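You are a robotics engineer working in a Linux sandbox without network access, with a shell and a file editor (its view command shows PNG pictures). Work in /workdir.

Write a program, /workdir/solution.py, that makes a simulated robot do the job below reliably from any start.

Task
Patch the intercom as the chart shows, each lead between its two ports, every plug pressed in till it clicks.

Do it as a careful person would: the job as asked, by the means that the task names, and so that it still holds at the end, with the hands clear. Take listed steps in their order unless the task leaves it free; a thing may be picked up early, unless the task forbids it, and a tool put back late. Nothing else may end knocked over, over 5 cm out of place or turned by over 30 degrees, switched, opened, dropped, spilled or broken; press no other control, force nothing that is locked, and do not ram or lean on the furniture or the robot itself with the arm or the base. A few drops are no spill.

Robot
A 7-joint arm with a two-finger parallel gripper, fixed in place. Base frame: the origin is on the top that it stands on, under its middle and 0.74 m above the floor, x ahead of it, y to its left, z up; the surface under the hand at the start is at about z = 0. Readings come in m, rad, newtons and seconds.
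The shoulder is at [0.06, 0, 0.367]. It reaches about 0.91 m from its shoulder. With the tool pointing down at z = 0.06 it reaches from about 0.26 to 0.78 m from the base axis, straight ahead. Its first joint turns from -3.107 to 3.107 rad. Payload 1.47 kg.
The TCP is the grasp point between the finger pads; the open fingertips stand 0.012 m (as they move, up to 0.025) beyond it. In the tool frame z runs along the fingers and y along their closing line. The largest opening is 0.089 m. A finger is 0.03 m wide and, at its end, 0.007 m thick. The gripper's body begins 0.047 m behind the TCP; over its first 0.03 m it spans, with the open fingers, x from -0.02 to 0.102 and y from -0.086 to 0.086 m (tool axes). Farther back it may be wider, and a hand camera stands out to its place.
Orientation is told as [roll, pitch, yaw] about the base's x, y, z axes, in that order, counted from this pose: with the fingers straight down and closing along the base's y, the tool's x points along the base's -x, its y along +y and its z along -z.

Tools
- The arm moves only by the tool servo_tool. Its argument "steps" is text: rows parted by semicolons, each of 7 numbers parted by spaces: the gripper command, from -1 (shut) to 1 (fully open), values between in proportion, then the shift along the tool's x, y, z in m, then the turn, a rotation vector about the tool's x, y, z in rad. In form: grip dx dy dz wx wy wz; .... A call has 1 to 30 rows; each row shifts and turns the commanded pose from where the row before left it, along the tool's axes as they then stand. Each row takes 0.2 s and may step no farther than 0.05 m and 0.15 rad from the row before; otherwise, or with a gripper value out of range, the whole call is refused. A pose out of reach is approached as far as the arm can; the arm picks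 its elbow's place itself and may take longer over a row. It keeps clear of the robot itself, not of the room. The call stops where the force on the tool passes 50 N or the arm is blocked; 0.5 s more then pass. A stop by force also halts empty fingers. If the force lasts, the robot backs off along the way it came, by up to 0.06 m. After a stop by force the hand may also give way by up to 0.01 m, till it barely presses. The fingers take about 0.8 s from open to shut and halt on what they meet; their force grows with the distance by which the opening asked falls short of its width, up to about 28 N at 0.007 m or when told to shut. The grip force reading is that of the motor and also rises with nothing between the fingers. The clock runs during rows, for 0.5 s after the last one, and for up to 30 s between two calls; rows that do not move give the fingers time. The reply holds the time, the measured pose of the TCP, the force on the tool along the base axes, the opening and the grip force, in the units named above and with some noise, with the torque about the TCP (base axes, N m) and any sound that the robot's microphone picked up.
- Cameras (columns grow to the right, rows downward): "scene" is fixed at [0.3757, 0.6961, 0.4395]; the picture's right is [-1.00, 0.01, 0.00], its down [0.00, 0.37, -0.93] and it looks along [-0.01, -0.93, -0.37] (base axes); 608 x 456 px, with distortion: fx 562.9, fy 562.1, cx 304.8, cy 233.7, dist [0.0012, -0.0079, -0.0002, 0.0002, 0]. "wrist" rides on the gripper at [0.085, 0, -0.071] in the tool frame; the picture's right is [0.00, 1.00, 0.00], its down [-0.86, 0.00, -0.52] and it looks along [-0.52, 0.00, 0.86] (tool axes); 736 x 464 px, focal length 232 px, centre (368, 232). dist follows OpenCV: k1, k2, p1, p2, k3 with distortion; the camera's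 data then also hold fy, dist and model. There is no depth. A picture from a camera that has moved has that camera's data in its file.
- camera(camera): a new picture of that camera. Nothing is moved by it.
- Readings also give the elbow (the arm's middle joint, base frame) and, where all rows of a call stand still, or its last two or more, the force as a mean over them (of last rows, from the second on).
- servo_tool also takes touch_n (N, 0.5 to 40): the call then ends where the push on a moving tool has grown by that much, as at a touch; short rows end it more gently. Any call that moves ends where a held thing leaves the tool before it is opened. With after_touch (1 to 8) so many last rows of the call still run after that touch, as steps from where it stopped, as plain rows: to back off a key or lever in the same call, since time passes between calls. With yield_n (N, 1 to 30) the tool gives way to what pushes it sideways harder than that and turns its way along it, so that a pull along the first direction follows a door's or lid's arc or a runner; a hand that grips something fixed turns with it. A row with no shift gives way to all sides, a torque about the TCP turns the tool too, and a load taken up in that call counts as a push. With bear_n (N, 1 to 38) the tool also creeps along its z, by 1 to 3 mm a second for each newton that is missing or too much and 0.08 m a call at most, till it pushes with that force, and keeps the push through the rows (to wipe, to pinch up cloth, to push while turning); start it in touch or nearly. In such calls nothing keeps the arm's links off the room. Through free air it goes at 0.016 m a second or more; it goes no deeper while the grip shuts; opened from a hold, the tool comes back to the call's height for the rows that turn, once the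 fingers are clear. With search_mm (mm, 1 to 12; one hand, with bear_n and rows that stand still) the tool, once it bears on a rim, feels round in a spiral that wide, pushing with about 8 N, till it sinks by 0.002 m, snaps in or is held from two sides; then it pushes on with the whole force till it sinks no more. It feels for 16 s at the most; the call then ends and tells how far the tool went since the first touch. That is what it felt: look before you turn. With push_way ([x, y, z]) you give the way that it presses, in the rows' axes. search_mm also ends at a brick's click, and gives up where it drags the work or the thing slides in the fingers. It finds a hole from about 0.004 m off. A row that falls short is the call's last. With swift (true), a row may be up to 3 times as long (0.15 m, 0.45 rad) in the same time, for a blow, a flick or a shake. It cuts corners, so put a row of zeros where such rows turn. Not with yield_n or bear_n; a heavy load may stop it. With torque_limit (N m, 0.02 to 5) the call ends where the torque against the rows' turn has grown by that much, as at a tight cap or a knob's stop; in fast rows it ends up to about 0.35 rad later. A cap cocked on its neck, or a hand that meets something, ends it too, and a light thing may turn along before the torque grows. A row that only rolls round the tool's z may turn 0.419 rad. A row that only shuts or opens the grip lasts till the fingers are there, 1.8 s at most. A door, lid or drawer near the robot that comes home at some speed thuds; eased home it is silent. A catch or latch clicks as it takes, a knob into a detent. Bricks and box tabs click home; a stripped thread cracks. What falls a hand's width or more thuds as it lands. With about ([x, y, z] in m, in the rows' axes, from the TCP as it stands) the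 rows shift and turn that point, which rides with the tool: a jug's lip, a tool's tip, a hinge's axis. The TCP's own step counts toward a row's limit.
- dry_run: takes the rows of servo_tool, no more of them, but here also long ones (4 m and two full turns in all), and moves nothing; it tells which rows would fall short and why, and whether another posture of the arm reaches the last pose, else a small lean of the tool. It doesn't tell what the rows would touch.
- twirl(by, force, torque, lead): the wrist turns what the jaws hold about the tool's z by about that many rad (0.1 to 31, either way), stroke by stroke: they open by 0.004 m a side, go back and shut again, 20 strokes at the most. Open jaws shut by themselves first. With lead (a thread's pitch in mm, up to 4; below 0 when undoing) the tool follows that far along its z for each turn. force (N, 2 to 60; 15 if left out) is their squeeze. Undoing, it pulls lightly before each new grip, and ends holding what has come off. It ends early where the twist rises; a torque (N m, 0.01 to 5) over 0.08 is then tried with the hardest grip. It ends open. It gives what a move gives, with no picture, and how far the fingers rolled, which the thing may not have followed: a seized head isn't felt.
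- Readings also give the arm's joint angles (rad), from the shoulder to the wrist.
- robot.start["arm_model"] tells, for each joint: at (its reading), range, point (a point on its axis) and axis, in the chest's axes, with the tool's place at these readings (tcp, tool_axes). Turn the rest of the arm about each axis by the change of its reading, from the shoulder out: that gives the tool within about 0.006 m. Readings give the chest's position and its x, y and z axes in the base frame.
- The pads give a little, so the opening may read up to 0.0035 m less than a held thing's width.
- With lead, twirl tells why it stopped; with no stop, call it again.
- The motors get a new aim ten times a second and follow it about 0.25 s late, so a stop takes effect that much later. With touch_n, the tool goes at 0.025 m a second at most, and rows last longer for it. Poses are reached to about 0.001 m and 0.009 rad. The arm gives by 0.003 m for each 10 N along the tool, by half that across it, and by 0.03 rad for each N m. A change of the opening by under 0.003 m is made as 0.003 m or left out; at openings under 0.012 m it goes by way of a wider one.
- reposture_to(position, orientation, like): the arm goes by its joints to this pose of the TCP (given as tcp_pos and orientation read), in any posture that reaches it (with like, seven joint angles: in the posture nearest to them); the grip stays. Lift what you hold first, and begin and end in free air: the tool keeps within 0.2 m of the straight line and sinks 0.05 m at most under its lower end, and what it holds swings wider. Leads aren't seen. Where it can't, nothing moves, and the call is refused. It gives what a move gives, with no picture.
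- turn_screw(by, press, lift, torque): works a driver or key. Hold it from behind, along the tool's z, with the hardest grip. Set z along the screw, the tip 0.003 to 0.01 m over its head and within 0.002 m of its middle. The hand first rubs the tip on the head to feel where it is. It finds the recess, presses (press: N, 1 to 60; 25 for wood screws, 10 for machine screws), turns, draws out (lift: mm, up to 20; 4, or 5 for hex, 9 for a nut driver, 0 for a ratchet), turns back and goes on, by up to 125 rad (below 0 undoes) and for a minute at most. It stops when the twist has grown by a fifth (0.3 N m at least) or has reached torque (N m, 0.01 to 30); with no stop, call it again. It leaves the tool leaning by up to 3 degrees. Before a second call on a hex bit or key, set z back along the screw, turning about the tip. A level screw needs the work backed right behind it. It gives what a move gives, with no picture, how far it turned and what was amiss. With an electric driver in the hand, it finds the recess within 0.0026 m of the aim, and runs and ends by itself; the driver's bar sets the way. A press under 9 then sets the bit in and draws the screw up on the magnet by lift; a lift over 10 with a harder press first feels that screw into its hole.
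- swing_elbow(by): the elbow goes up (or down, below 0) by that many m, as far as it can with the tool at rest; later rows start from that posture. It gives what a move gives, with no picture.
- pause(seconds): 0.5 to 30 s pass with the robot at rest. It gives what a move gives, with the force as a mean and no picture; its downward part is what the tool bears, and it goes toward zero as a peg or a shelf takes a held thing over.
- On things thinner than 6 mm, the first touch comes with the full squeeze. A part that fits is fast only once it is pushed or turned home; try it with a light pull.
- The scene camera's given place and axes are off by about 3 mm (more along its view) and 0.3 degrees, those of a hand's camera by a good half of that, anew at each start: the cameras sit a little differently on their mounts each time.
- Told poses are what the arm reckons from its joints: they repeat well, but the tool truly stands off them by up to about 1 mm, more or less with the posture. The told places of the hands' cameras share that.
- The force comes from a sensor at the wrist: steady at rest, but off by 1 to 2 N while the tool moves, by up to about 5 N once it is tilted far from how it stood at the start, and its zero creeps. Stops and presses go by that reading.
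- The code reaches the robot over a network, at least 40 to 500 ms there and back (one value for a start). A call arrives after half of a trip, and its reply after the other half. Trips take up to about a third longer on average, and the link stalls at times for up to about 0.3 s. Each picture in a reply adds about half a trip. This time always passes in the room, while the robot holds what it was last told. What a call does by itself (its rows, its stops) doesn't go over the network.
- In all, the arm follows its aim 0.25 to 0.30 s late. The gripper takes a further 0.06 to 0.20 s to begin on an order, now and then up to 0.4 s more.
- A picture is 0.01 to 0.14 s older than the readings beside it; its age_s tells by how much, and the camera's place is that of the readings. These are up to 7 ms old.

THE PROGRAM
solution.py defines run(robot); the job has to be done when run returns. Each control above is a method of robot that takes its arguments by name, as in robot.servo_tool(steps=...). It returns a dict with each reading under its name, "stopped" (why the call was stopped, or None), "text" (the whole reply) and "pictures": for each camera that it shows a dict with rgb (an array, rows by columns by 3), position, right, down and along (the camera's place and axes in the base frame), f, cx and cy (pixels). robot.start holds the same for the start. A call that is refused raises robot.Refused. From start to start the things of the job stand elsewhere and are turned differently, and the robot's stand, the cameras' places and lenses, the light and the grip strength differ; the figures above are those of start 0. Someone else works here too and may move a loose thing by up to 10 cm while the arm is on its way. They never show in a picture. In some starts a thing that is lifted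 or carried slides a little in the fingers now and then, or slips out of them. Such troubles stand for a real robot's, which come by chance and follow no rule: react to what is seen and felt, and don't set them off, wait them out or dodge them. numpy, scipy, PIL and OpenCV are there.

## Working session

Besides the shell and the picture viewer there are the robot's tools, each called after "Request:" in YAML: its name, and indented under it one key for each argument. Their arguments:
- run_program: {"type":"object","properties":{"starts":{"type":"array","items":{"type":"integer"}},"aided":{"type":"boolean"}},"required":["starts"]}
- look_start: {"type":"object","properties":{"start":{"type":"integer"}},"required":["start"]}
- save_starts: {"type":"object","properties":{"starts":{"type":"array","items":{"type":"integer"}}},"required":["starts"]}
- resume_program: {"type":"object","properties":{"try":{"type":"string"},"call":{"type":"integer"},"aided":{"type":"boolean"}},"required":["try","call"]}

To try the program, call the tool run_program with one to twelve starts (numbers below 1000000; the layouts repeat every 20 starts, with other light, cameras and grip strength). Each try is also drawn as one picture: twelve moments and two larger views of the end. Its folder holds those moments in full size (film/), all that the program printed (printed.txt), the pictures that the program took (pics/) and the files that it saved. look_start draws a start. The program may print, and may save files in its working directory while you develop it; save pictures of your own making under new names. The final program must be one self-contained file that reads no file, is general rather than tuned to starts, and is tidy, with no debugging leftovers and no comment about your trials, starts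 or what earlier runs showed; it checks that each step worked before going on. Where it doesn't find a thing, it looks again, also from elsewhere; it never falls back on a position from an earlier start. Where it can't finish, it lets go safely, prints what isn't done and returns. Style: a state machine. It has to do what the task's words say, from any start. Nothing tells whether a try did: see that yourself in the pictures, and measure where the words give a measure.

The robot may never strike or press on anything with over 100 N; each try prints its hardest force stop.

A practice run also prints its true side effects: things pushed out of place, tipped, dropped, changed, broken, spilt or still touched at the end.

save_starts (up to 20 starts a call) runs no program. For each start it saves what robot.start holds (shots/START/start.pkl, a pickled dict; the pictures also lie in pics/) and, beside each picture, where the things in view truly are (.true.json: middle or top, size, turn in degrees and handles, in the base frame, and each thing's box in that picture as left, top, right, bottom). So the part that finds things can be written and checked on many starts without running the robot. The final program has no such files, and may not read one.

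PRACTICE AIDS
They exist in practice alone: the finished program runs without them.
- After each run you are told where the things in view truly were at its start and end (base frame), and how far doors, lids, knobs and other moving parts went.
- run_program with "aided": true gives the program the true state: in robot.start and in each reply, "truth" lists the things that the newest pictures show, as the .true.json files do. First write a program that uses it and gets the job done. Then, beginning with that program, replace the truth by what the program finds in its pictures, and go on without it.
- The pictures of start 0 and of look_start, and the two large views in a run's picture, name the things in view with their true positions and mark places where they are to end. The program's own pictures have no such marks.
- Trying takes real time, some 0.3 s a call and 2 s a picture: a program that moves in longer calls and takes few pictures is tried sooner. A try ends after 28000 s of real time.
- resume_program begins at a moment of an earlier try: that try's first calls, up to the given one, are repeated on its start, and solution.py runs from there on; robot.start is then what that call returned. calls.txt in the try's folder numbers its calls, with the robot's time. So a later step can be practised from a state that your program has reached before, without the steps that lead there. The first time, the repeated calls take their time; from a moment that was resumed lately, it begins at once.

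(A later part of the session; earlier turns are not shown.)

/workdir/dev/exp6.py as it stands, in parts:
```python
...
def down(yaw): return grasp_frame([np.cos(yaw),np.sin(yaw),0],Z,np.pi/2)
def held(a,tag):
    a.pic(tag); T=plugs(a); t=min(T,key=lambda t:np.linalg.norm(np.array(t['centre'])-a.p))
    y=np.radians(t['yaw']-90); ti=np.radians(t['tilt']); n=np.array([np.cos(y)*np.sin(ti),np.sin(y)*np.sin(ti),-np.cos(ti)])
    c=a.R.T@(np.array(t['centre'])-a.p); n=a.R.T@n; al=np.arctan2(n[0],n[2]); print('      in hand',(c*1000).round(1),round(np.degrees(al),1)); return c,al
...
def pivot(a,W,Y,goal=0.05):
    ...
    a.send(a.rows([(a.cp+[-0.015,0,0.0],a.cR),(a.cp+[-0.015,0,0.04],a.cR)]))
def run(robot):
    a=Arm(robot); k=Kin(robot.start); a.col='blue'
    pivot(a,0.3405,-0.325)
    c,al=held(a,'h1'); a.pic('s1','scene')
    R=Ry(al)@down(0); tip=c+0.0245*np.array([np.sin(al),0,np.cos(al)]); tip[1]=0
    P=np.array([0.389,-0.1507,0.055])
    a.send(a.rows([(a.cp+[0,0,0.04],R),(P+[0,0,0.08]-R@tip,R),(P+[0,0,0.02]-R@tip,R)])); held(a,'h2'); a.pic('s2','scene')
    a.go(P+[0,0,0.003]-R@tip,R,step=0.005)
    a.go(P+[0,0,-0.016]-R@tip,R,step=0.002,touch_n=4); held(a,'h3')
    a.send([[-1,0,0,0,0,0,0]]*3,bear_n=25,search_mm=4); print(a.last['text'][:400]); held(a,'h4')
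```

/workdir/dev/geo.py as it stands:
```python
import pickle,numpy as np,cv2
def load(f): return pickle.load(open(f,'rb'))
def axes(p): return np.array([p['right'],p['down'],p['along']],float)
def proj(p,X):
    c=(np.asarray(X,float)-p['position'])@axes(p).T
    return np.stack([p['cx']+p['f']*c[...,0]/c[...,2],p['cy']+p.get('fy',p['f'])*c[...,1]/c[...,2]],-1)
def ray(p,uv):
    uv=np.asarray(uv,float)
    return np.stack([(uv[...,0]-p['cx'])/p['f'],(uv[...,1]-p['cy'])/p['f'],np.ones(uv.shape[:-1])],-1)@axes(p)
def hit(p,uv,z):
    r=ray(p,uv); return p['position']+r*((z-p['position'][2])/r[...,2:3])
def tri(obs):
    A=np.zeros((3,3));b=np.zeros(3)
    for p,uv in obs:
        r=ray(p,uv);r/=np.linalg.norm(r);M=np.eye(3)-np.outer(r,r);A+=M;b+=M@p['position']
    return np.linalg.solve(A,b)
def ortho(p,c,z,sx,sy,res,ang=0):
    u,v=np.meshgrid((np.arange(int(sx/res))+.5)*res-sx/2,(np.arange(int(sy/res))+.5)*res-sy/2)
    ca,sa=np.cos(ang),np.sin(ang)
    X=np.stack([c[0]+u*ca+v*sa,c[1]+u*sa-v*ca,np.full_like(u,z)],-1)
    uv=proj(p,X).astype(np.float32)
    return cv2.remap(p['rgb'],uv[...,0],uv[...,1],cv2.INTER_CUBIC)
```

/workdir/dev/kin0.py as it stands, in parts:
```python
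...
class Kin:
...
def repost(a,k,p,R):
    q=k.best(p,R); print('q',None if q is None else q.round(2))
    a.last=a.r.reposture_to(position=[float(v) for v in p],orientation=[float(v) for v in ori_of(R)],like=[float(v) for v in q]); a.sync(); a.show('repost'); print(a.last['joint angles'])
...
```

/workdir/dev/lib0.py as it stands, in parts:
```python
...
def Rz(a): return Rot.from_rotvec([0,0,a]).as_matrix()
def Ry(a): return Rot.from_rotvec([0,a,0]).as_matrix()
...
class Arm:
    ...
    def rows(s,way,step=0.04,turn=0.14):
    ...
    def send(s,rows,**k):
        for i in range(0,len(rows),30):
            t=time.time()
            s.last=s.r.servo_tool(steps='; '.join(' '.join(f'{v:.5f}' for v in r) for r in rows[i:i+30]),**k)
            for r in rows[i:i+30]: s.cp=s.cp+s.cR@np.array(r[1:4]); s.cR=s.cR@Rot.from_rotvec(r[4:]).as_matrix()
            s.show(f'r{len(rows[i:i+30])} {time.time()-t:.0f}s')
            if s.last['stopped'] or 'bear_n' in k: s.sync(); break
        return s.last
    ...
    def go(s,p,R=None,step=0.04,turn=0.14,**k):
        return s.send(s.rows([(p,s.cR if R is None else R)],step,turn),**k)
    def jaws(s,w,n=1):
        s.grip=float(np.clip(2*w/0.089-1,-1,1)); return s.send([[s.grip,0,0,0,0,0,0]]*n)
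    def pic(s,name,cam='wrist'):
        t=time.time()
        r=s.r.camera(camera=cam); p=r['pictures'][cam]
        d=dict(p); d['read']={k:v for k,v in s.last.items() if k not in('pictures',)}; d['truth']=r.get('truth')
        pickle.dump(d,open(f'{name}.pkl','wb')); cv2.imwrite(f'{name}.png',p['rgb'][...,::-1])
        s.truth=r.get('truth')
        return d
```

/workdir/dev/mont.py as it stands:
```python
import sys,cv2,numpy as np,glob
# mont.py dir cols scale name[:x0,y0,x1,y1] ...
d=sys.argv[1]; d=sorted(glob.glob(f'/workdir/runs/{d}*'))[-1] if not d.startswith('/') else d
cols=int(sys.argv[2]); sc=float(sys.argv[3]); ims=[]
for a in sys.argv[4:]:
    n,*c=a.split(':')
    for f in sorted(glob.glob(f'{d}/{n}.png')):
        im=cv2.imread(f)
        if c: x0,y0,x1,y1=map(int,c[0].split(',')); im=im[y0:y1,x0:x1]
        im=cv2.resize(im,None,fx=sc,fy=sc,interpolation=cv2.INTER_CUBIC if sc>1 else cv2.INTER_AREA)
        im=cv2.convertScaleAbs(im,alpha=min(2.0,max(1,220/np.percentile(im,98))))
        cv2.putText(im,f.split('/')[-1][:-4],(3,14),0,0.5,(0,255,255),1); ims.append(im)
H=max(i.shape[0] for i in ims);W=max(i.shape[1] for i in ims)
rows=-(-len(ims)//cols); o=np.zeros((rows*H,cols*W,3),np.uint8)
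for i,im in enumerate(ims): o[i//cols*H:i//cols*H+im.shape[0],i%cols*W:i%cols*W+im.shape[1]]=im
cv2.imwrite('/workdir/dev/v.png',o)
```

View /workdir/dev/v.png

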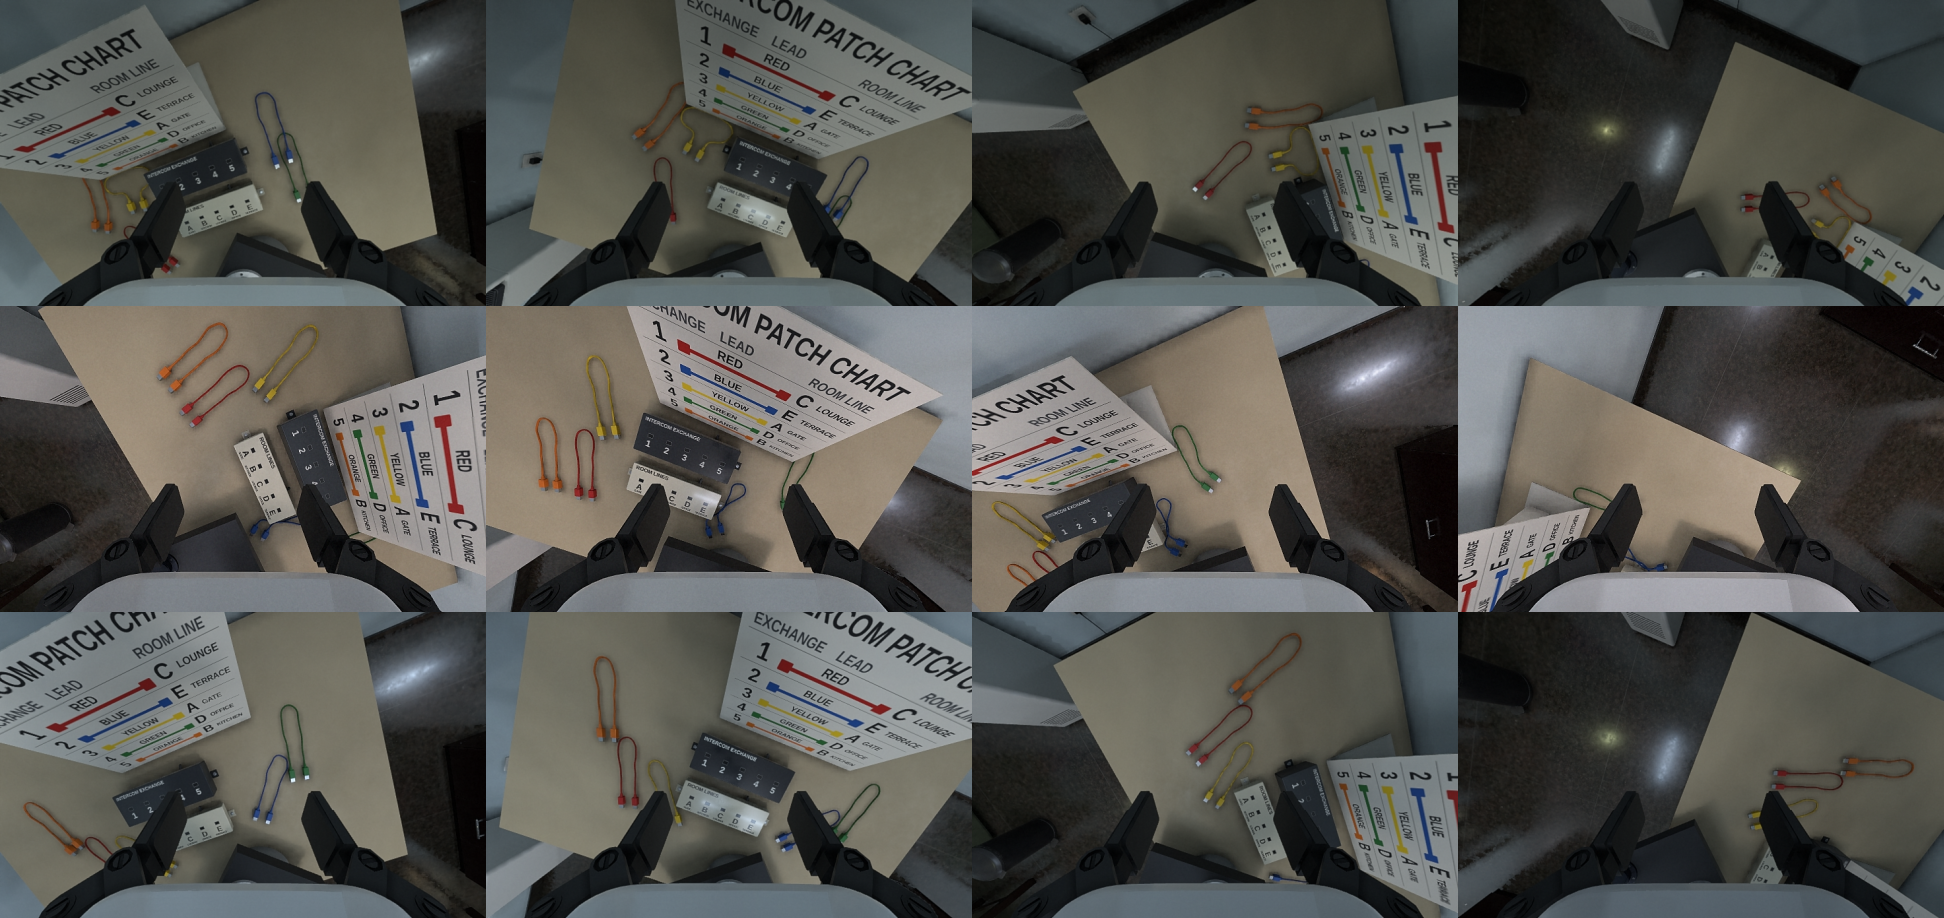

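```bash
cd /workdir/dev; cat > mosaic.py <<'E'
import cv2,numpy as np,sys
from geo import *
out=[]
for s in (0,1,2,3,4,5,8,9,10,13,17,19):
    acc=None
    res=0.0025
    u,v=np.meshgrid(np.arange(560),np.arange(360))
    X=np.stack([0.85-v*res,0.7-u*res,np.full(u.shape,0.02)],-1)
    best=np.zeros(u.shape);img=np.zeros((*u.shape,3),np.uint8)
    for i in range(4):
        p=load(f'../runs/011_start{s}/o{i}.pkl')
        uv=proj(p,X).astype(np.float32)
        z=(X-p['position'])@np.array(p['along'])
        im=cv2.remap(p['rgb'],uv[...,0],uv[...,1],cv2.INTER_LINEAR)
        m=np.ones((464,736),np.uint8); m[400:]=0; m[265:,:290]=0; m[265:,450:]=0
        ok=(cv2.remap(m,uv[...,0],uv[...,1],cv2.INTER_NEAREST)>0)&(z>0)
        sc=ok/np.linalg.norm(X-p['position'],axis=-1)
        img[sc>best]=im[sc>best]; best=np.maximum(best,sc)
    img=cv2.convertScaleAbs(img,alpha=230/np.percentile(img,99))
    cv2.putText(img,str(s),(5,20),0,0.7,(255,255,0),2)
    out.append(img[...,::-1])
cv2.imwrite('v.png',np.vstack([np.hstack(out[i:i+3]) for i in range(0,12,3)]))
E
python3 mosaic.py; python3 - <<'E'
import json,glob
print(open('/workdir/shots/0/pics/'+sorted(__import__('os').listdir('/workdir/shots/0/pics'))[2]).read()[:1500])
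E
```

```text
{"time_s": 0.0, "things": [{"name": "red patch lead", "centre": [0.39, 0.085, 0.003], "corners": [[0.311, 0.138, 0.007], [0.296, 0.099, 0.007], [0.453, 0.041, 0.002], [0.463, 0.073, 0.002]], "top_z": 0.007, "box": [230, 352, 360, 397]}, {"name": "red plug", "centre": [0.29, 0.147, 0.007], "size": [0.016, 0.014, 0.049], "yaw": -111.0, "tilt": 90, "foot_top_z": [0.0, 0.014], "box": [350, 389, 392, 410]}, {"name": "red plug", "centre": [0.275, 0.107, 0.007], "size": [0.016, 0.014, 0.049], "yaw": -111.0, "tilt": 90, "foot_top_z": [0.0, 0.014], "box": [359, 370, 399, 389]}, {"name": "blue patch lead", "centre": [0.176, -0.455, 0.004], "corners": [[0.097, -0.405, 0.008], [0.216, -0.52, 0.002], [0.241, -0.501, 0.002], [0.128, -0.372, 0.007]], "top_z": 0.009, "box": [358, 214, 429, 237]}, {"name": "blue plug", "centre": [0.113, -0.355, 0.007], "size": [0.016, 0.014, 0.049], "yaw": -136.0, "tilt": 90, "foot_top_z": [0.0, 0.014], "box": [417, 235, 440, 245]}, {"name": "blue plug", "centre": [0.082, -0.387, 0.007], "size": [0.016, 0.014, 0.049], "yaw": -140.0, "tilt": 88, "foot_top_z": [0.0, 0.015], "box": [429, 228, 451, 239]}, {"name": "yellow patch lead", "centre": [0.501, -0.109, 0.003], "corners": [[0.445, -0.077, 0.007], [0.46, -0.173, 0.003], [0.566, -0.085, 0.002], [0.542, -0.049, 0.003]], "top_z": 0.007, "box": [174, 282, 262, 323]}, {"name": "yellow plug", "centre": [0.466, -0.034, 0.007], "size": [0.016, 0.014, 0.049], "yaw": -144.0, "tilt": 90, "foot_top_z": [0.0, 0.014], "b
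```

View /workdir/dev/v.png

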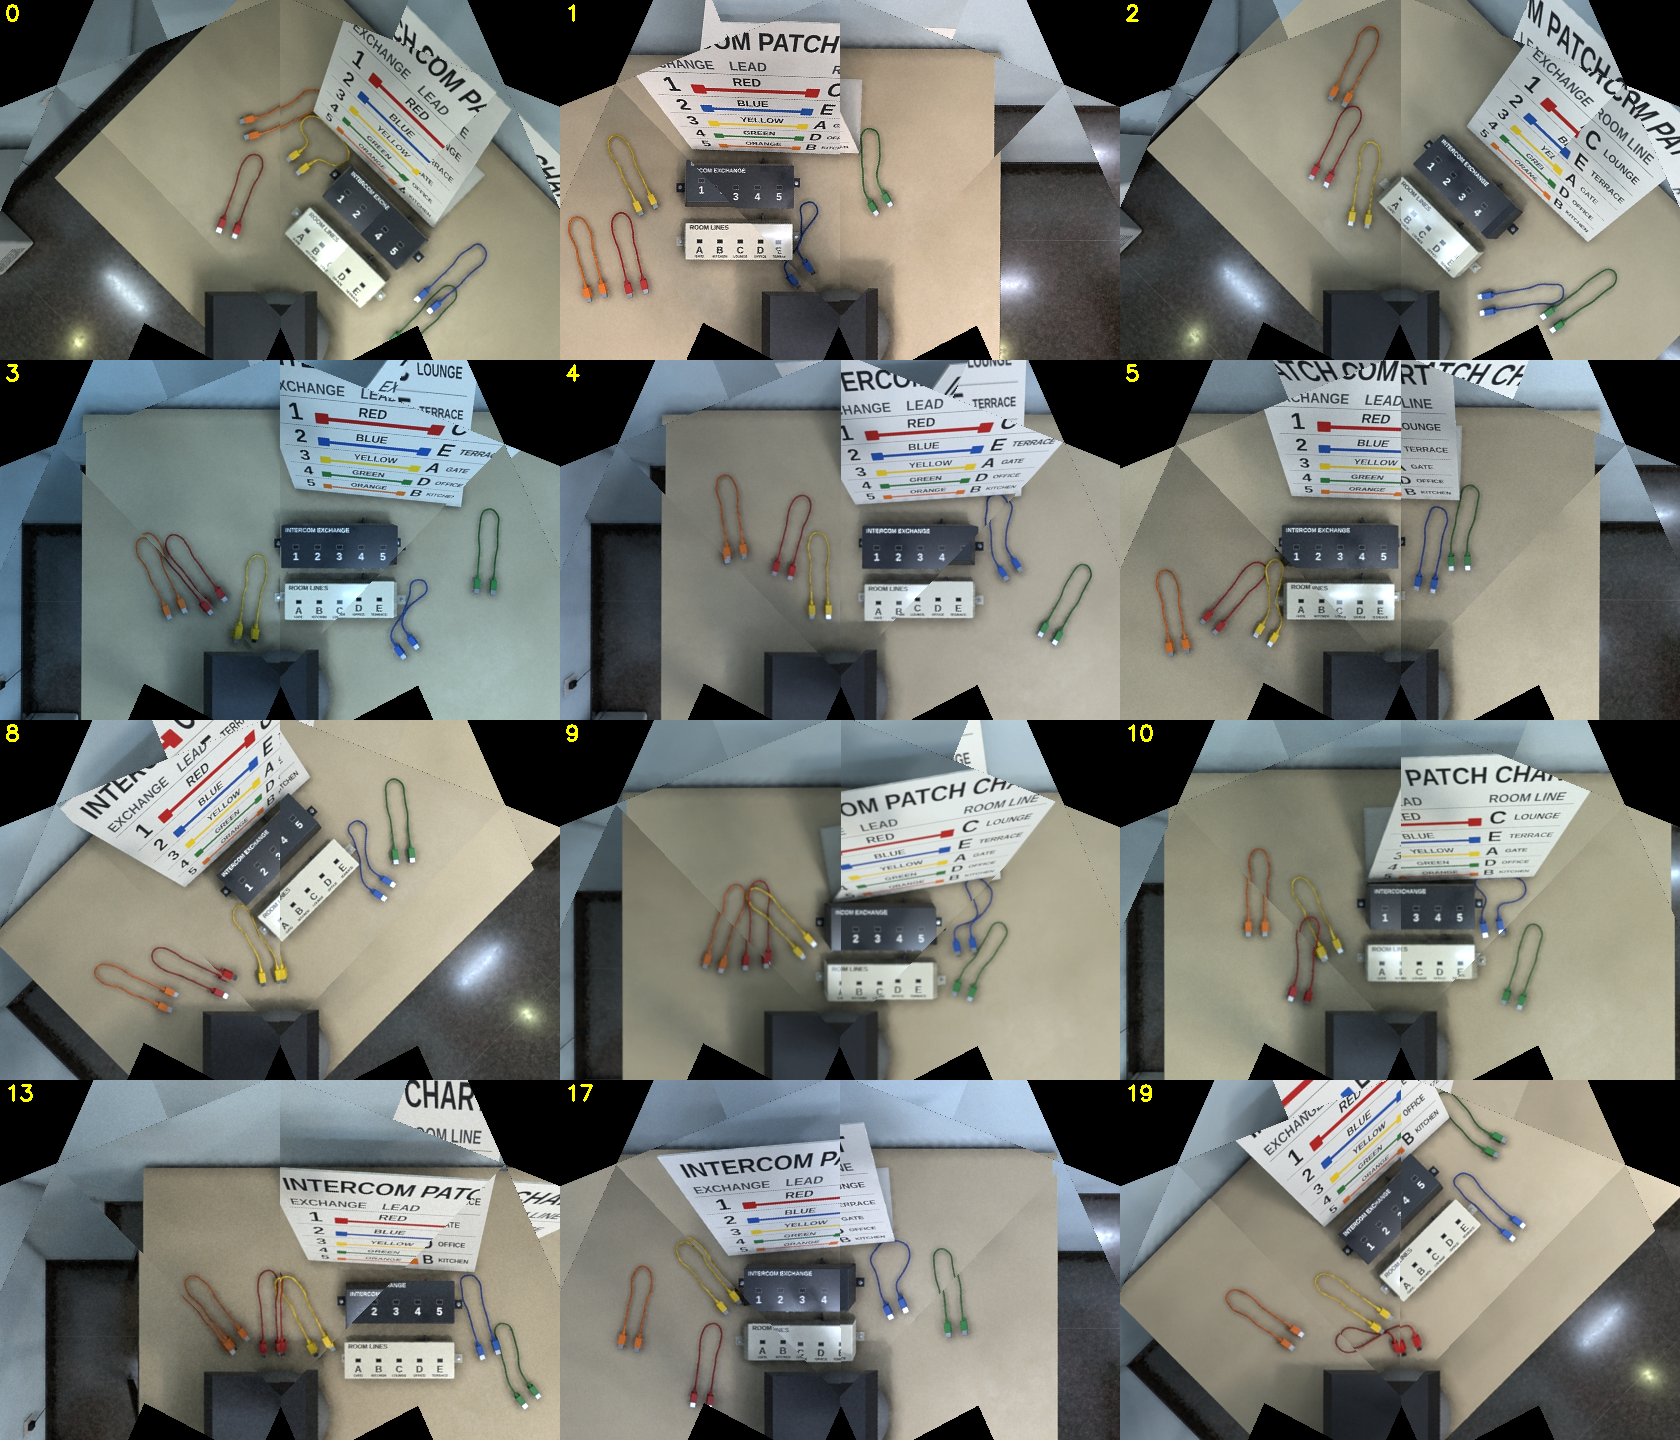

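```bash
cd /workdir; cat runs/009_start4/calls.txt | head -20; ls runs/002_start4 runs/010_start4; cat runs/010_start4/printed.txt | cut -c1-220 | tail -30
```

```text
1 1.9 s reposture_to
2 4.0 s servo_tool
3 5.5 s servo_tool
4 7.1 s servo_tool
5 7.5 s camera
6 13.5 s servo_tool
7 13.9 s camera
8 14.6 s camera
9 16.1 s servo_tool
10 18.2 s servo_tool
11 18.7 s camera
12 20.1 s servo_tool
13 20.4 s camera
14 21.7 s servo_tool
15 22.1 s camera
16 23.4 s servo_tool
17 23.8 s camera
18 25.1 s servo_tool
19 25.5 s camera
20 26.9 s servo_tool
runs/002_start4:
a0.pkl
a0.png
a1.pkl
a1.png
a2.pkl
a2.png
a3.pkl
a3.png
a4.pkl
a4.png
a5.pkl
a5.png
a6.pkl
a6.png
a7.pkl
a7.png
a8.pkl
a8.png
calls.txt
film
film.png
pics
printed.txt
s3.pkl
s3.png
solution.py

runs/010_start4:
calls.txt
film
film.png
h1.pkl
h1.png
h2.pkl
h2.png
h3.pkl
h3.png
h4.pkl
h4.png
p0.pkl
p0.png
p1.pkl
p1.png
pics
printed.txt
s1.pkl
s1.png
s2.pkl
s2.png
solution.py
      in hand [-5.9  1.3 24.9] 51.1
r2 3s t 16.1 p [0.3191, -0.3254, 0.0825] e [ 0.2 -0.4 -0.7] o [-0.005, -0.003, 3.141] F [0.0, 0.2, 0.2] w 0.0159  
r19 7s t 20.8 p [0.3486, -0.3252, 0.0943] e [-4.7 -0.2 -1.9] o [-0.007, -0.016, 3.14] F [-7.3, -0.2, 1.0] w 0.0159  
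      [([0.336, -0.326, 0.069], 90.0, 2), ([0.328, -0.423, 0.014], 12.0, 62)]
      in hand [-12.2   1.   25.5] 2.9
r3 2s t 23.0 p [0.3379, -0.3251, 0.1359] e [-0.4 -0.1 -0.3] o [-0.005, 0.0, -3.139] F [-0.2, 0.3, 0.1] w 0.0159  
      [([0.325, -0.326, 0.11], 90.0, 2), ([0.328, -0.423, 0.014], 12.0, 63)]
      in hand [-12.9   1.   25.9] 2.0
r9 5s t 27.0 p [0.4017, -0.1494, 0.1245] e [-1.1  1.3 -0.4] o [-0.002, -0.035, -3.138] F [-0.5, 0.0, -0.2] w 0.0159  
      [([0.389, -0.15, 0.099], 90.0, 1), ([0.305, -0.303, 0.015], -4.0, 61)]
      in hand [-11.8   0.6  25.9] 3.0
r4 3s t 29.9 p [0.402, -0.1506, 0.1083] e [-0.8  0.1  0.4] o [-0.002, -0.035, -3.138] F [-0.4, 0.3, 0.4] w 0.0159  
r10 2s t 31.9 p [0.4026, -0.1496, 0.1015] e [-0.2  1.1 12.6] o [-0.002, -0.035, -3.14] F [0.2, 0.3, 0.8] w 0.0159 stopped in row 6: the force on the tool changed by as much as was aske 
      [([0.389, -0.15, 0.076], 90.0, 2), ([0.305, -0.303, 0.015], -4.0, 61)]
      in hand [-12.7   0.4  26. ] 4.0
r3 7s t 36.1 p [0.4046, -0.15, 0.0909] e [  2.   -0.4 -10.6] o [-0.005, -0.084, 3.129] F [-1.0, 0.3, 0.9] w 0.0159 stopped in row 3: it sank and bears again, or is held from two sides;  {'the tool went since the first to
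time: 36.1
tcp_pos: [0.4046, -0.15, 0.0909]
orientation: [-0.005, -0.084, 3.129]
wrist_force: [-1.0, 0.3, 0.9]
mean force: [-0.82, 1.62, 11.68]
torque: [-0.04, -0.08, 0.01]
gripper_width: 0.0159
finger_force: 27.6
joint angles: [-0.953, 0.307, 0.501, 2.506, -0.396, 0.475, -0.089]
elbow: [0.157, -0.0932, 0.632]
joints allow a turn about the tool's z of: [4.189, -3.491]
the tool went since the first
      [([0.39, -0.15, 0.067], 89.0, 0), ([0.305, -0.302, 0.015], -4.0, 61)]
      in hand [-12.5   0.3  25. ] 4.8
```

```bash
cd /workdir/dev; python3 mont.py 002 3 0.9 'a*'
```

```text
(no output)
```

View /workdir/dev/v.png

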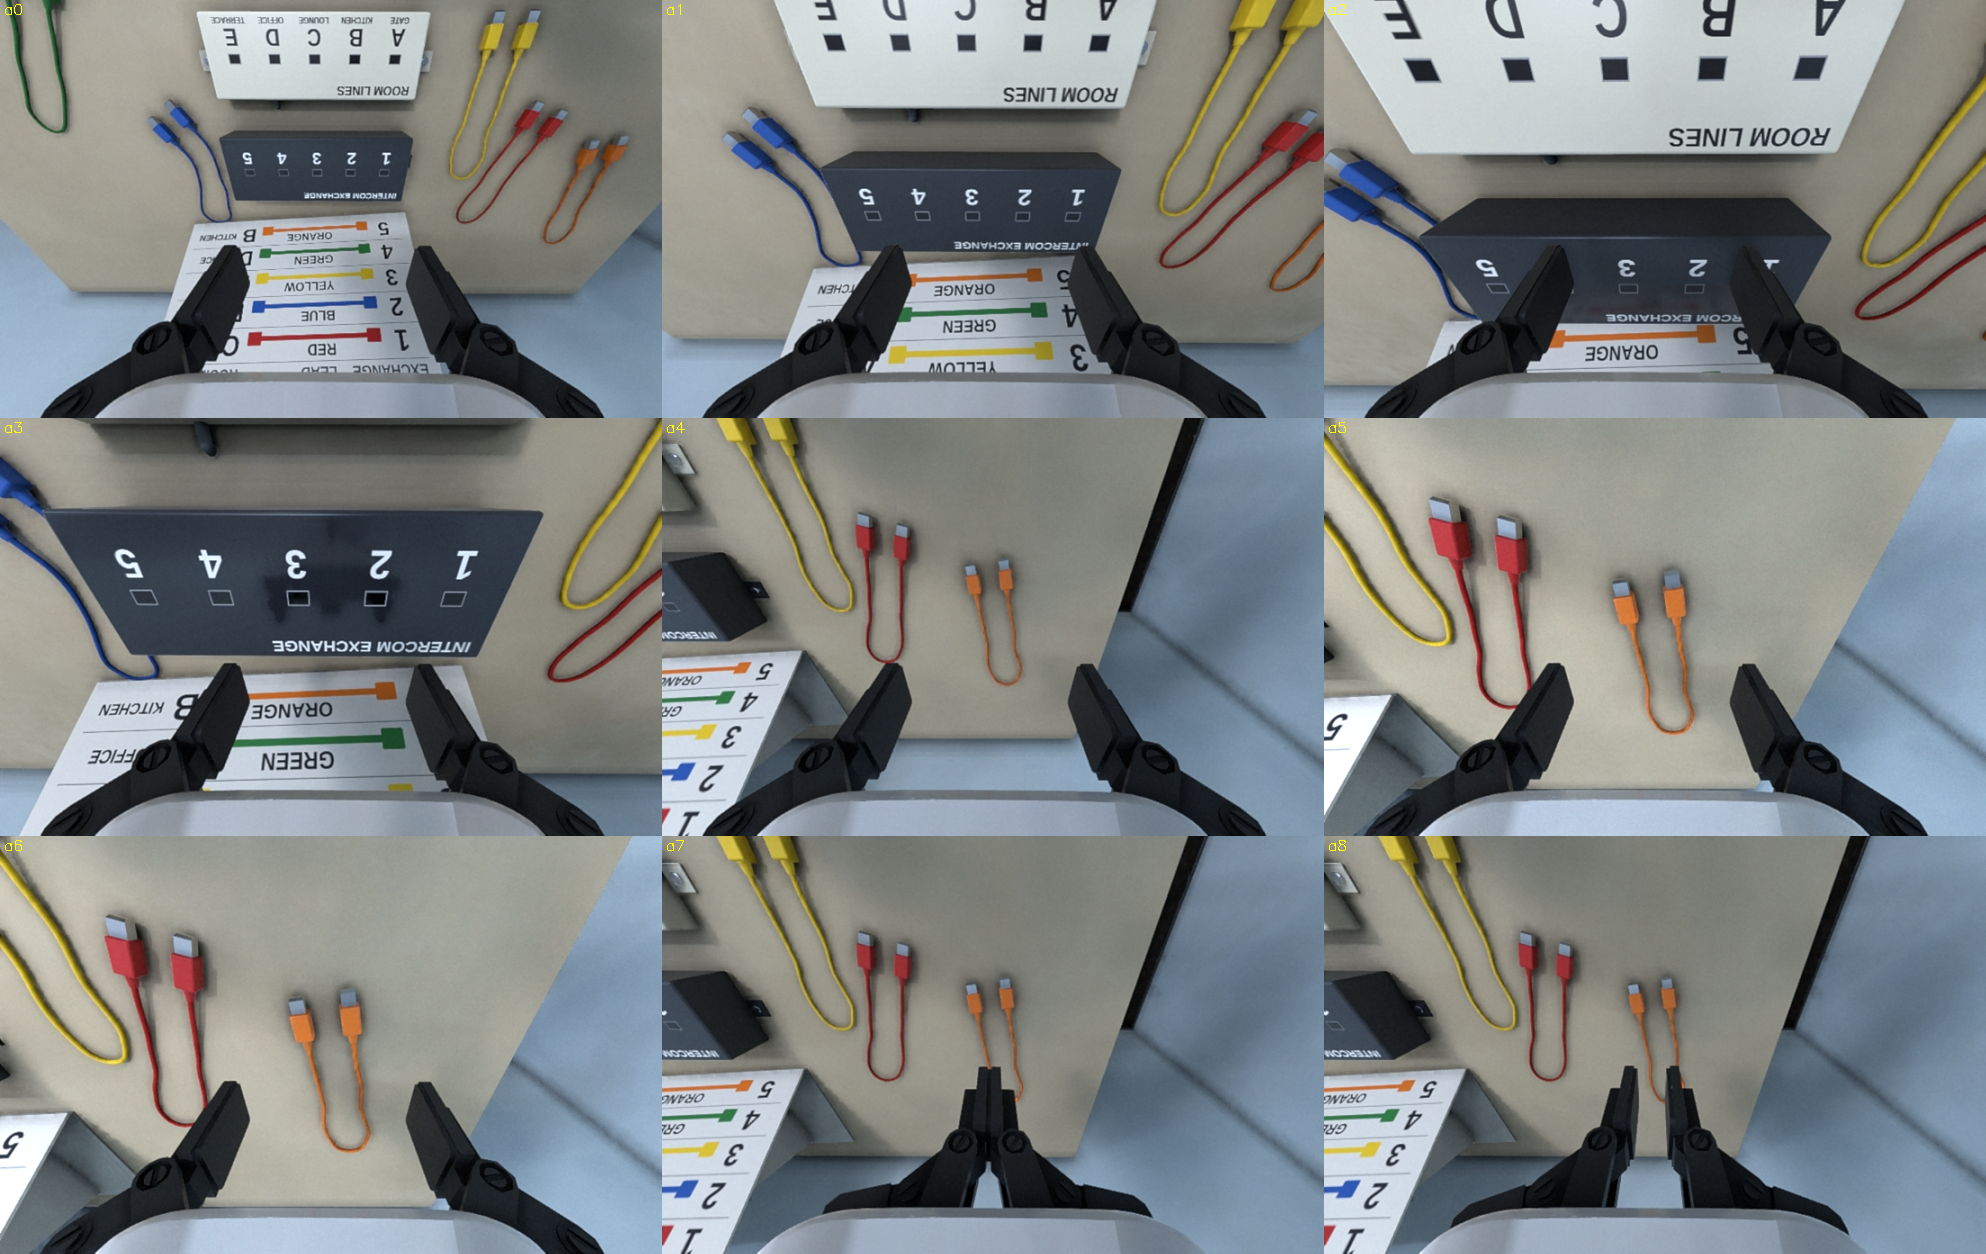

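```bash
cd /workdir; python3 - <<'E'
s=open('dev/exp6.py').read()
s=s[:s.index('def run(robot)')]+'''
def run(robot):
    a=Arm(robot); k=Kin(robot.start); a.col='blue'
    pivot(a,0.3405,-0.325)
    c,al=held(a,'h1')
    R=Rz(np.pi)@Ry(al)@down(0); tip=c+0.0245*np.array([np.sin(al),0,np.cos(al)]); tip[1]=0
    P=np.array([0.2495,-0.3007,0.030])
    a.send(a.rows([(a.cp+[0,0,0.04],a.cR),(P+[0,0,0.12]-R@tip,Rz(-1.57)@down(0)),(P+[0,0,0.08]-R@tip,R),(P+[0,0,0.003]-R@tip,R)])); held(a,'h2'); a.pic('s2','scene')
    a.go(P+[0,0,-0.016]-R@tip,R,step=0.002,touch_n=4)
    a.send([[-1,0,0,0,0,0,0]]*3,bear_n=25,search_mm=4); print(a.last['stopped'],a.last.get('heard')); held(a,'h4')
    a.go(a.cp+[0,0,0.004],step=0.001,touch_n=4); held(a,'h5')
    a.jaws(0.03)
    a.go(a.cp+[0,0,0.2]); held(a,'h6'); a.pic('s6','scene')
    repost(a,k,[0.38,0.36,0.30],down(np.pi/2)); a.pic('f0','scene')
    repost(a,k,[0.38,0.36,0.30],down(0)); a.pic('f1','scene')
    a.go([0.38,0.36,0.22],down(-np.pi/2)); a.pic('f2','scene')
'''
open('dev/exp8.py','w').write(s)
E
cat dev/lib0.py dev/kin0.py dev/exp8.py > solution.py
```

```text
(no output)
```

Request:
resume_program:
  try: "009_start4"
  call: 8
  aided: true

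```text
start 4: the program ran to its end; ended at 56 s after 24 calls; force stops 0; side effects: none; picture: runs/012_start4/film.png
truly, at the start (base frame, m): red patch lead middle [0.437, 0.109, 0.003]; red plug middle [0.332, 0.159, 0.007], turned -105.0 degrees; red plug middle [0.321, 0.118, 0.007], turned -105.0 degrees; blue patch lead middle [0.438, -0.399, 0.003]; blue plug middle [0.32, -0.407, 0.007], turned -57.0 degrees; blue plug middle [0.343, -0.442, 0.007], turned -57.0 degrees; yellow patch lead middle [0.338, 0.049, 0.003]; yellow plug middle [0.223, 0.067, 0.007], turned -89.0 degrees; yellow plug middle [0.224, 0.025, 0.007], turned -89.0 degrees; green patch lead middle [0.267, -0.588, 0.003]; green plug middle [0.178, -0.513, 0.007], turned -119.0 degrees; green plug middle [0.157, -0.55, 0.007], turned -119.0 degrees; orange patch lead middle [0.487, 0.282, 0.003]; orange plug middle [0.37, 0.284, 0.007], turned -81.0 degrees; orange plug middle [0.377, 0.243, 0.007], turned -81.0 degrees; patch chart middle [0.602, -0.238, 0.133], turned -86.0 degrees
truly, at the end (base frame, m): red patch lead middle [0.437, 0.109, 0.003]; red plug middle [0.332, 0.159, 0.007], turned -105.0 degrees; red plug middle [0.321, 0.118, 0.007], turned -105.0 degrees; blue patch lead middle [0.326, -0.366, 0.043]; blue plug middle [0.25, -0.3, 0.042], turned -89.0 degrees; blue plug middle [0.289, -0.486, 0.01], turned 71.0 degrees; yellow patch lead middle [0.338, 0.049, 0.003]; yellow plug middle [0.223, 0.067, 0.007], turned -89.0 degrees; yellow plug middle [0.224, 0.025, 0.007], turned -89.0 degrees; green patch lead middle [0.267, -0.588, 0.003]; green plug middle [0.178, -0.513, 0.007], turned -119.0 degrees; green plug middle [0.157,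 -0.55, 0.007], turned -119.0 degrees; orange patch lead middle [0.487, 0.282, 0.003]; orange plug middle [0.37, 0.284, 0.007], turned -81.0 degrees; orange plug middle [0.377, 0.243, 0.007], turned -81.0 degrees
, 0.0943] e [-5.4  0.2 -1.9] o [-0.007, -0.018, 3.141] F [-7.8, -0.3, 1.2] w 0.0159  
      [([0.335, -0.325, 0.069], 90.0, 3), ([0.328, -0.423, 0.014], 12.0, 62)]
      in hand [-12.5   0.4  25.5] 4.0
r3 2s t 23.5 p [0.3379, -0.3253, 0.136] e [-0.5 -0.3 -0.2] o [-0.004, -0.002, -3.136] F [-0.4, 0.0, -0.2] w 0.0159  
      [([0.325, -0.326, 0.11], 90.0, 3), ([0.328, -0.423, 0.014], 12.0, 63)]
      in hand [-12.9   0.7  26. ] 3.1
r28 14s t 30.5 p [0.2351, -0.3004, 0.0834] e [-0.2  0.3  0.6] o [-0.002, -0.056, 0.0] F [-0.5, 0.5, -0.1] w 0.0159  
      [([0.25, -0.301, 0.059], -89.0, 0), ([0.31, -0.445, 0.007], 6.0, 90)]
      in hand [-13.5  -0.5  25.2] 3.2
r10 4s t 33.5 p [0.2352, -0.3003, 0.0789] e [-0.1  0.4 15.1] o [-0.002, -0.056, 0.001] F [-0.1, 0.8, 0.1] w 0.0159 stopped in row 4: the force on the tool changed by as much as was aske 
r3 7s t 37.1 p [0.2349, -0.2997, 0.0657] e [ -0.3   0.6 -13.2] o [0.005, -0.07, 0.016] F [0.3, 0.5, 0.8] w 0.0159 stopped in row 3: it sank and bears again, or is held from two sides;  {'the tool went since the first touch': [-0.0002, 0.0007, -0.0131], 'heard': 'snap'}
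stopped in row 3: it sank and bears again, or is held from two sides; the commanded pose is now the measured one snap
      [([0.25, -0.3, 0.042], -89.0, 1), ([0.289, -0.474, 0.011], 0.0, 87)]
      in hand [-13.4  -0.7  24.7] 5.0
r5 2s t 39.1 p [0.2349, -0.2997, 0.0657] e [ 0.  0. -4.] o [0.005, -0.068, 0.016] F [0.0, 0.4, -0.3] w 0.0159 stopped in row 3: the force on the tool changed by as much as was aske 
      [([0.25, -0.3, 0.042], -89.0, 1), ([0.289, -0.474, 0.011], 0.0, 87)]
      in hand [-13.4  -0.7  24.7] 4.9
r1 2s t 41.2 p [0.2349, -0.2997, 0.0656] e [ 0.   0.  -0.1] o [0.007, -0.068, 0.016] F [-0.4, 0.1, -0.1] w 0.03  
r5 3s t 43.1 p [0.2347, -0.3001, 0.266] e [-0.2 -0.4  0.3] o [0.002, -0.07, 0.016] F [0.1, 0.1, 0.3] w 0.03  
      [([0.25, -0.3, 0.042], -89.0, 0), ([0.289, -0.486, 0.01], 71.0, 79)]
      in hand [  0.4  -0.6 224.5] 4.0
q [ 0.84  0.07  0.    2.04 -0.    1.03 -0.73]
repost t 48.3 p [0.3797, 0.3604, 0.3001] e [0. 0. 0.] o [0.0, 0.002, -1.567] F [-0.6, 0.2, 0.1] w 0.03  
[0.757, 0.066, 0.089, 2.044, -0.007, 1.031, -0.724]
q [ 0.84  0.07 -0.    2.04 -0.    1.03  0.84]
repost t 51.8 p [0.3802, 0.3599, 0.3] e [0. 0. 0.] o [0.002, 0.002, -3.14] F [-0.1, 0.4, 0.1] w 0.03  
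[0.778, 0.066, 0.068, 2.042, -0.009, 1.033, 0.848]
r12 2s t 55.6 p [0.3801, 0.3599, 0.2191] e [ 0.1 -0.1 -0.9] o [0.002, 0.002, 1.564] F [-0.2, 0.2, 0.3] w 0.03
```

```bash
cd /workdir/dev; python3 mont.py 012 3 1.0 h2 h6 s6 f0 f1 f2
```

```text
(no output)
```

View /workdir/dev/v.png

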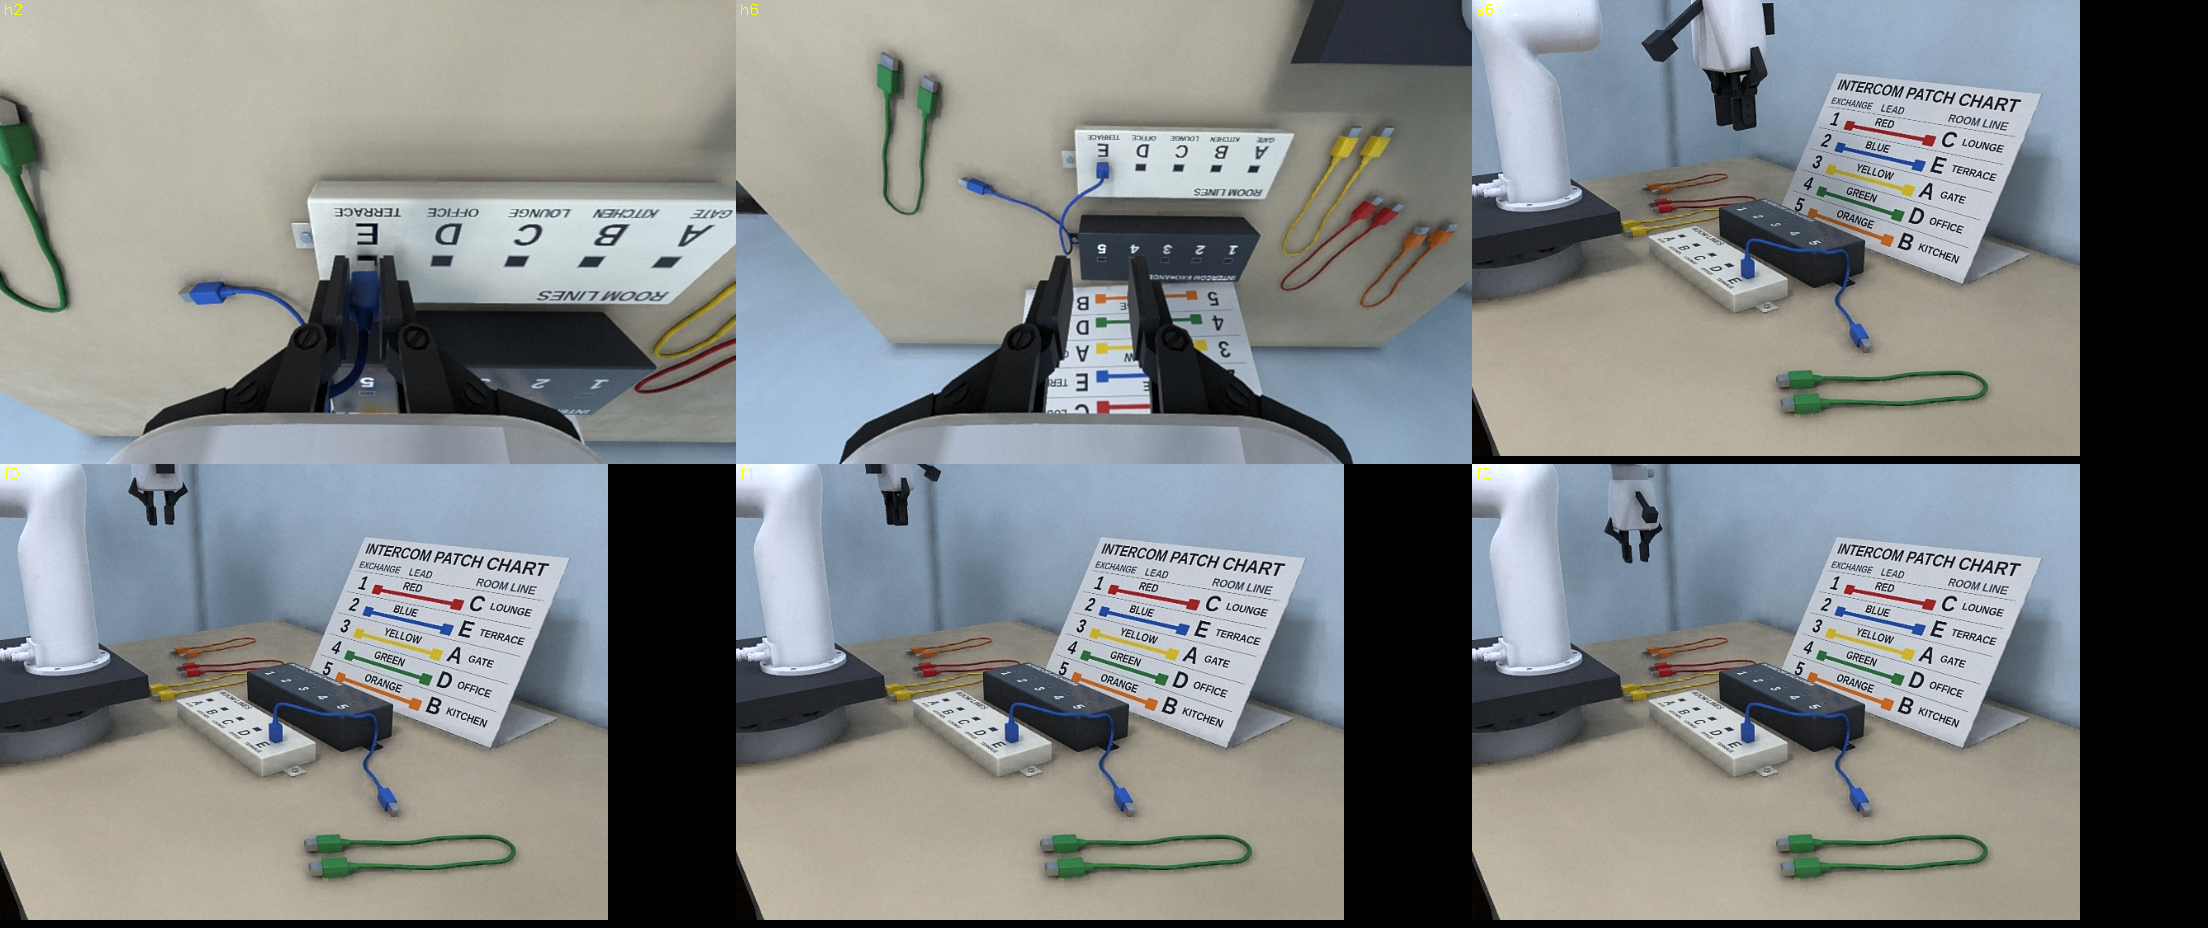

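```bash
cd /workdir/dev; cat > handov.py <<'E'
import cv2,numpy as np,itertools
from geo import *
from scipy.spatial.transform import Rotation as Rot
R0=np.diag([-1.,1.,-1.])
def hand_parts(w):
    h=w/2; yj=h+0.026; zj=-0.091+np.sqrt(0.055**2-(yj-0.035)**2); zt=zj+0.061
    prism=lambda prof:np.array([[sx*x,y,z] for x,y,z in prof for sx in(-1,1)])
    half=[prism([(.015,h,zt),(.015,h+.007,zt),(.016,h+.009,zt-.02),(.016,h+.012,zt-.045),(.016,h,zt-.045)]),
          prism([(.012,h+.004,zt-.036),(.012,h+.020,zt-.036),(.012,yj+.008,zj+.004),(.012,yj+.008,zj-.006),(.012,h+.004,zj-.006)]),
          prism([(.012,yj+.008,zj+.004),(.012,yj*.55+.043,zj*.35-.05),(.012,.045,-.098),(.012,.012,-.08),(.012,h+.004,zj)])]
    parts=half+[p*[1,-1,1] for p in half]
    parts.append(np.array([[sx*x,sy*y,z] for x,y,z in[(.026,.042,-.04),(.034,.052,-.09),(.038,.042,-.15)] for sx in(-1,1) for sy in(-1,1)]))
    parts.append(np.array(list(itertools.product((-.059,-.036),(-.02,.02),(-.078,-.122)))))
    parts.append(np.array([[x,y,z] for x,z in[(.099,-.063),(.113,-.085),(.085,-.102),(.072,-.079)] for y in(-.016,.016)]))
    return parts
if __name__=='__main__':
  ims=[]
  for n in('f0','f2','s6','s2'):
    p=load(f'../runs/012_start4/{n}.pkl'); r=p['read']; R=Rot.from_euler('xyz',r['orientation']).as_matrix()@R0; t=np.array(r['tcp_pos'])
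    c=proj(p,t+R@[0,0,-0.06]).astype(int); S=5; H=60 if n[0]=='f' else 100; S=600/(2*H)
    im=cv2.warpAffine(p['rgb'],np.array([[S,0,-(c[0]-H)*S],[0,S,-(c[1]-H)*S]]),(600,600),flags=cv2.INTER_CUBIC)
    im=cv2.convertScaleAbs(im,alpha=1.4)
    for P in hand_parts(r['gripper_width']):
        uv=(proj(p,t+P@R.T)-c+H)*S
        cv2.polylines(im,[cv2.convexHull(uv.astype(np.int32))],True,(255,0,0),1)
    ims.append(im)
  top=np.hstack(ims[:3]); ims=[]
  for f in('012_start4/h6','012_start4/h2','002_start4/a0'):
    p=load(f'../runs/{f}.pkl'); r=p['read']; R=Rot.from_euler('xyz',r['orientation']).as_matrix()@R0; t=np.array(r['tcp_pos'])
    im=p['rgb'].copy()
    for P in hand_parts(r['gripper_width'])[:7]:
        uv=proj(p,t+P@R.T)
        if (((t+P@R.T)-p['position'])@np.array(p['along'])).min()>0: cv2.polylines(im,[cv2.convexHull(uv.astype(np.int32))],True,(255,0,0),1)
    ims.append(im[164:,68:668])
  cv2.imwrite('v.png',np.vstack([top,np.hstack(ims)])[...,::-1])
E
python3 handov.py
```

```text
(no output)
```

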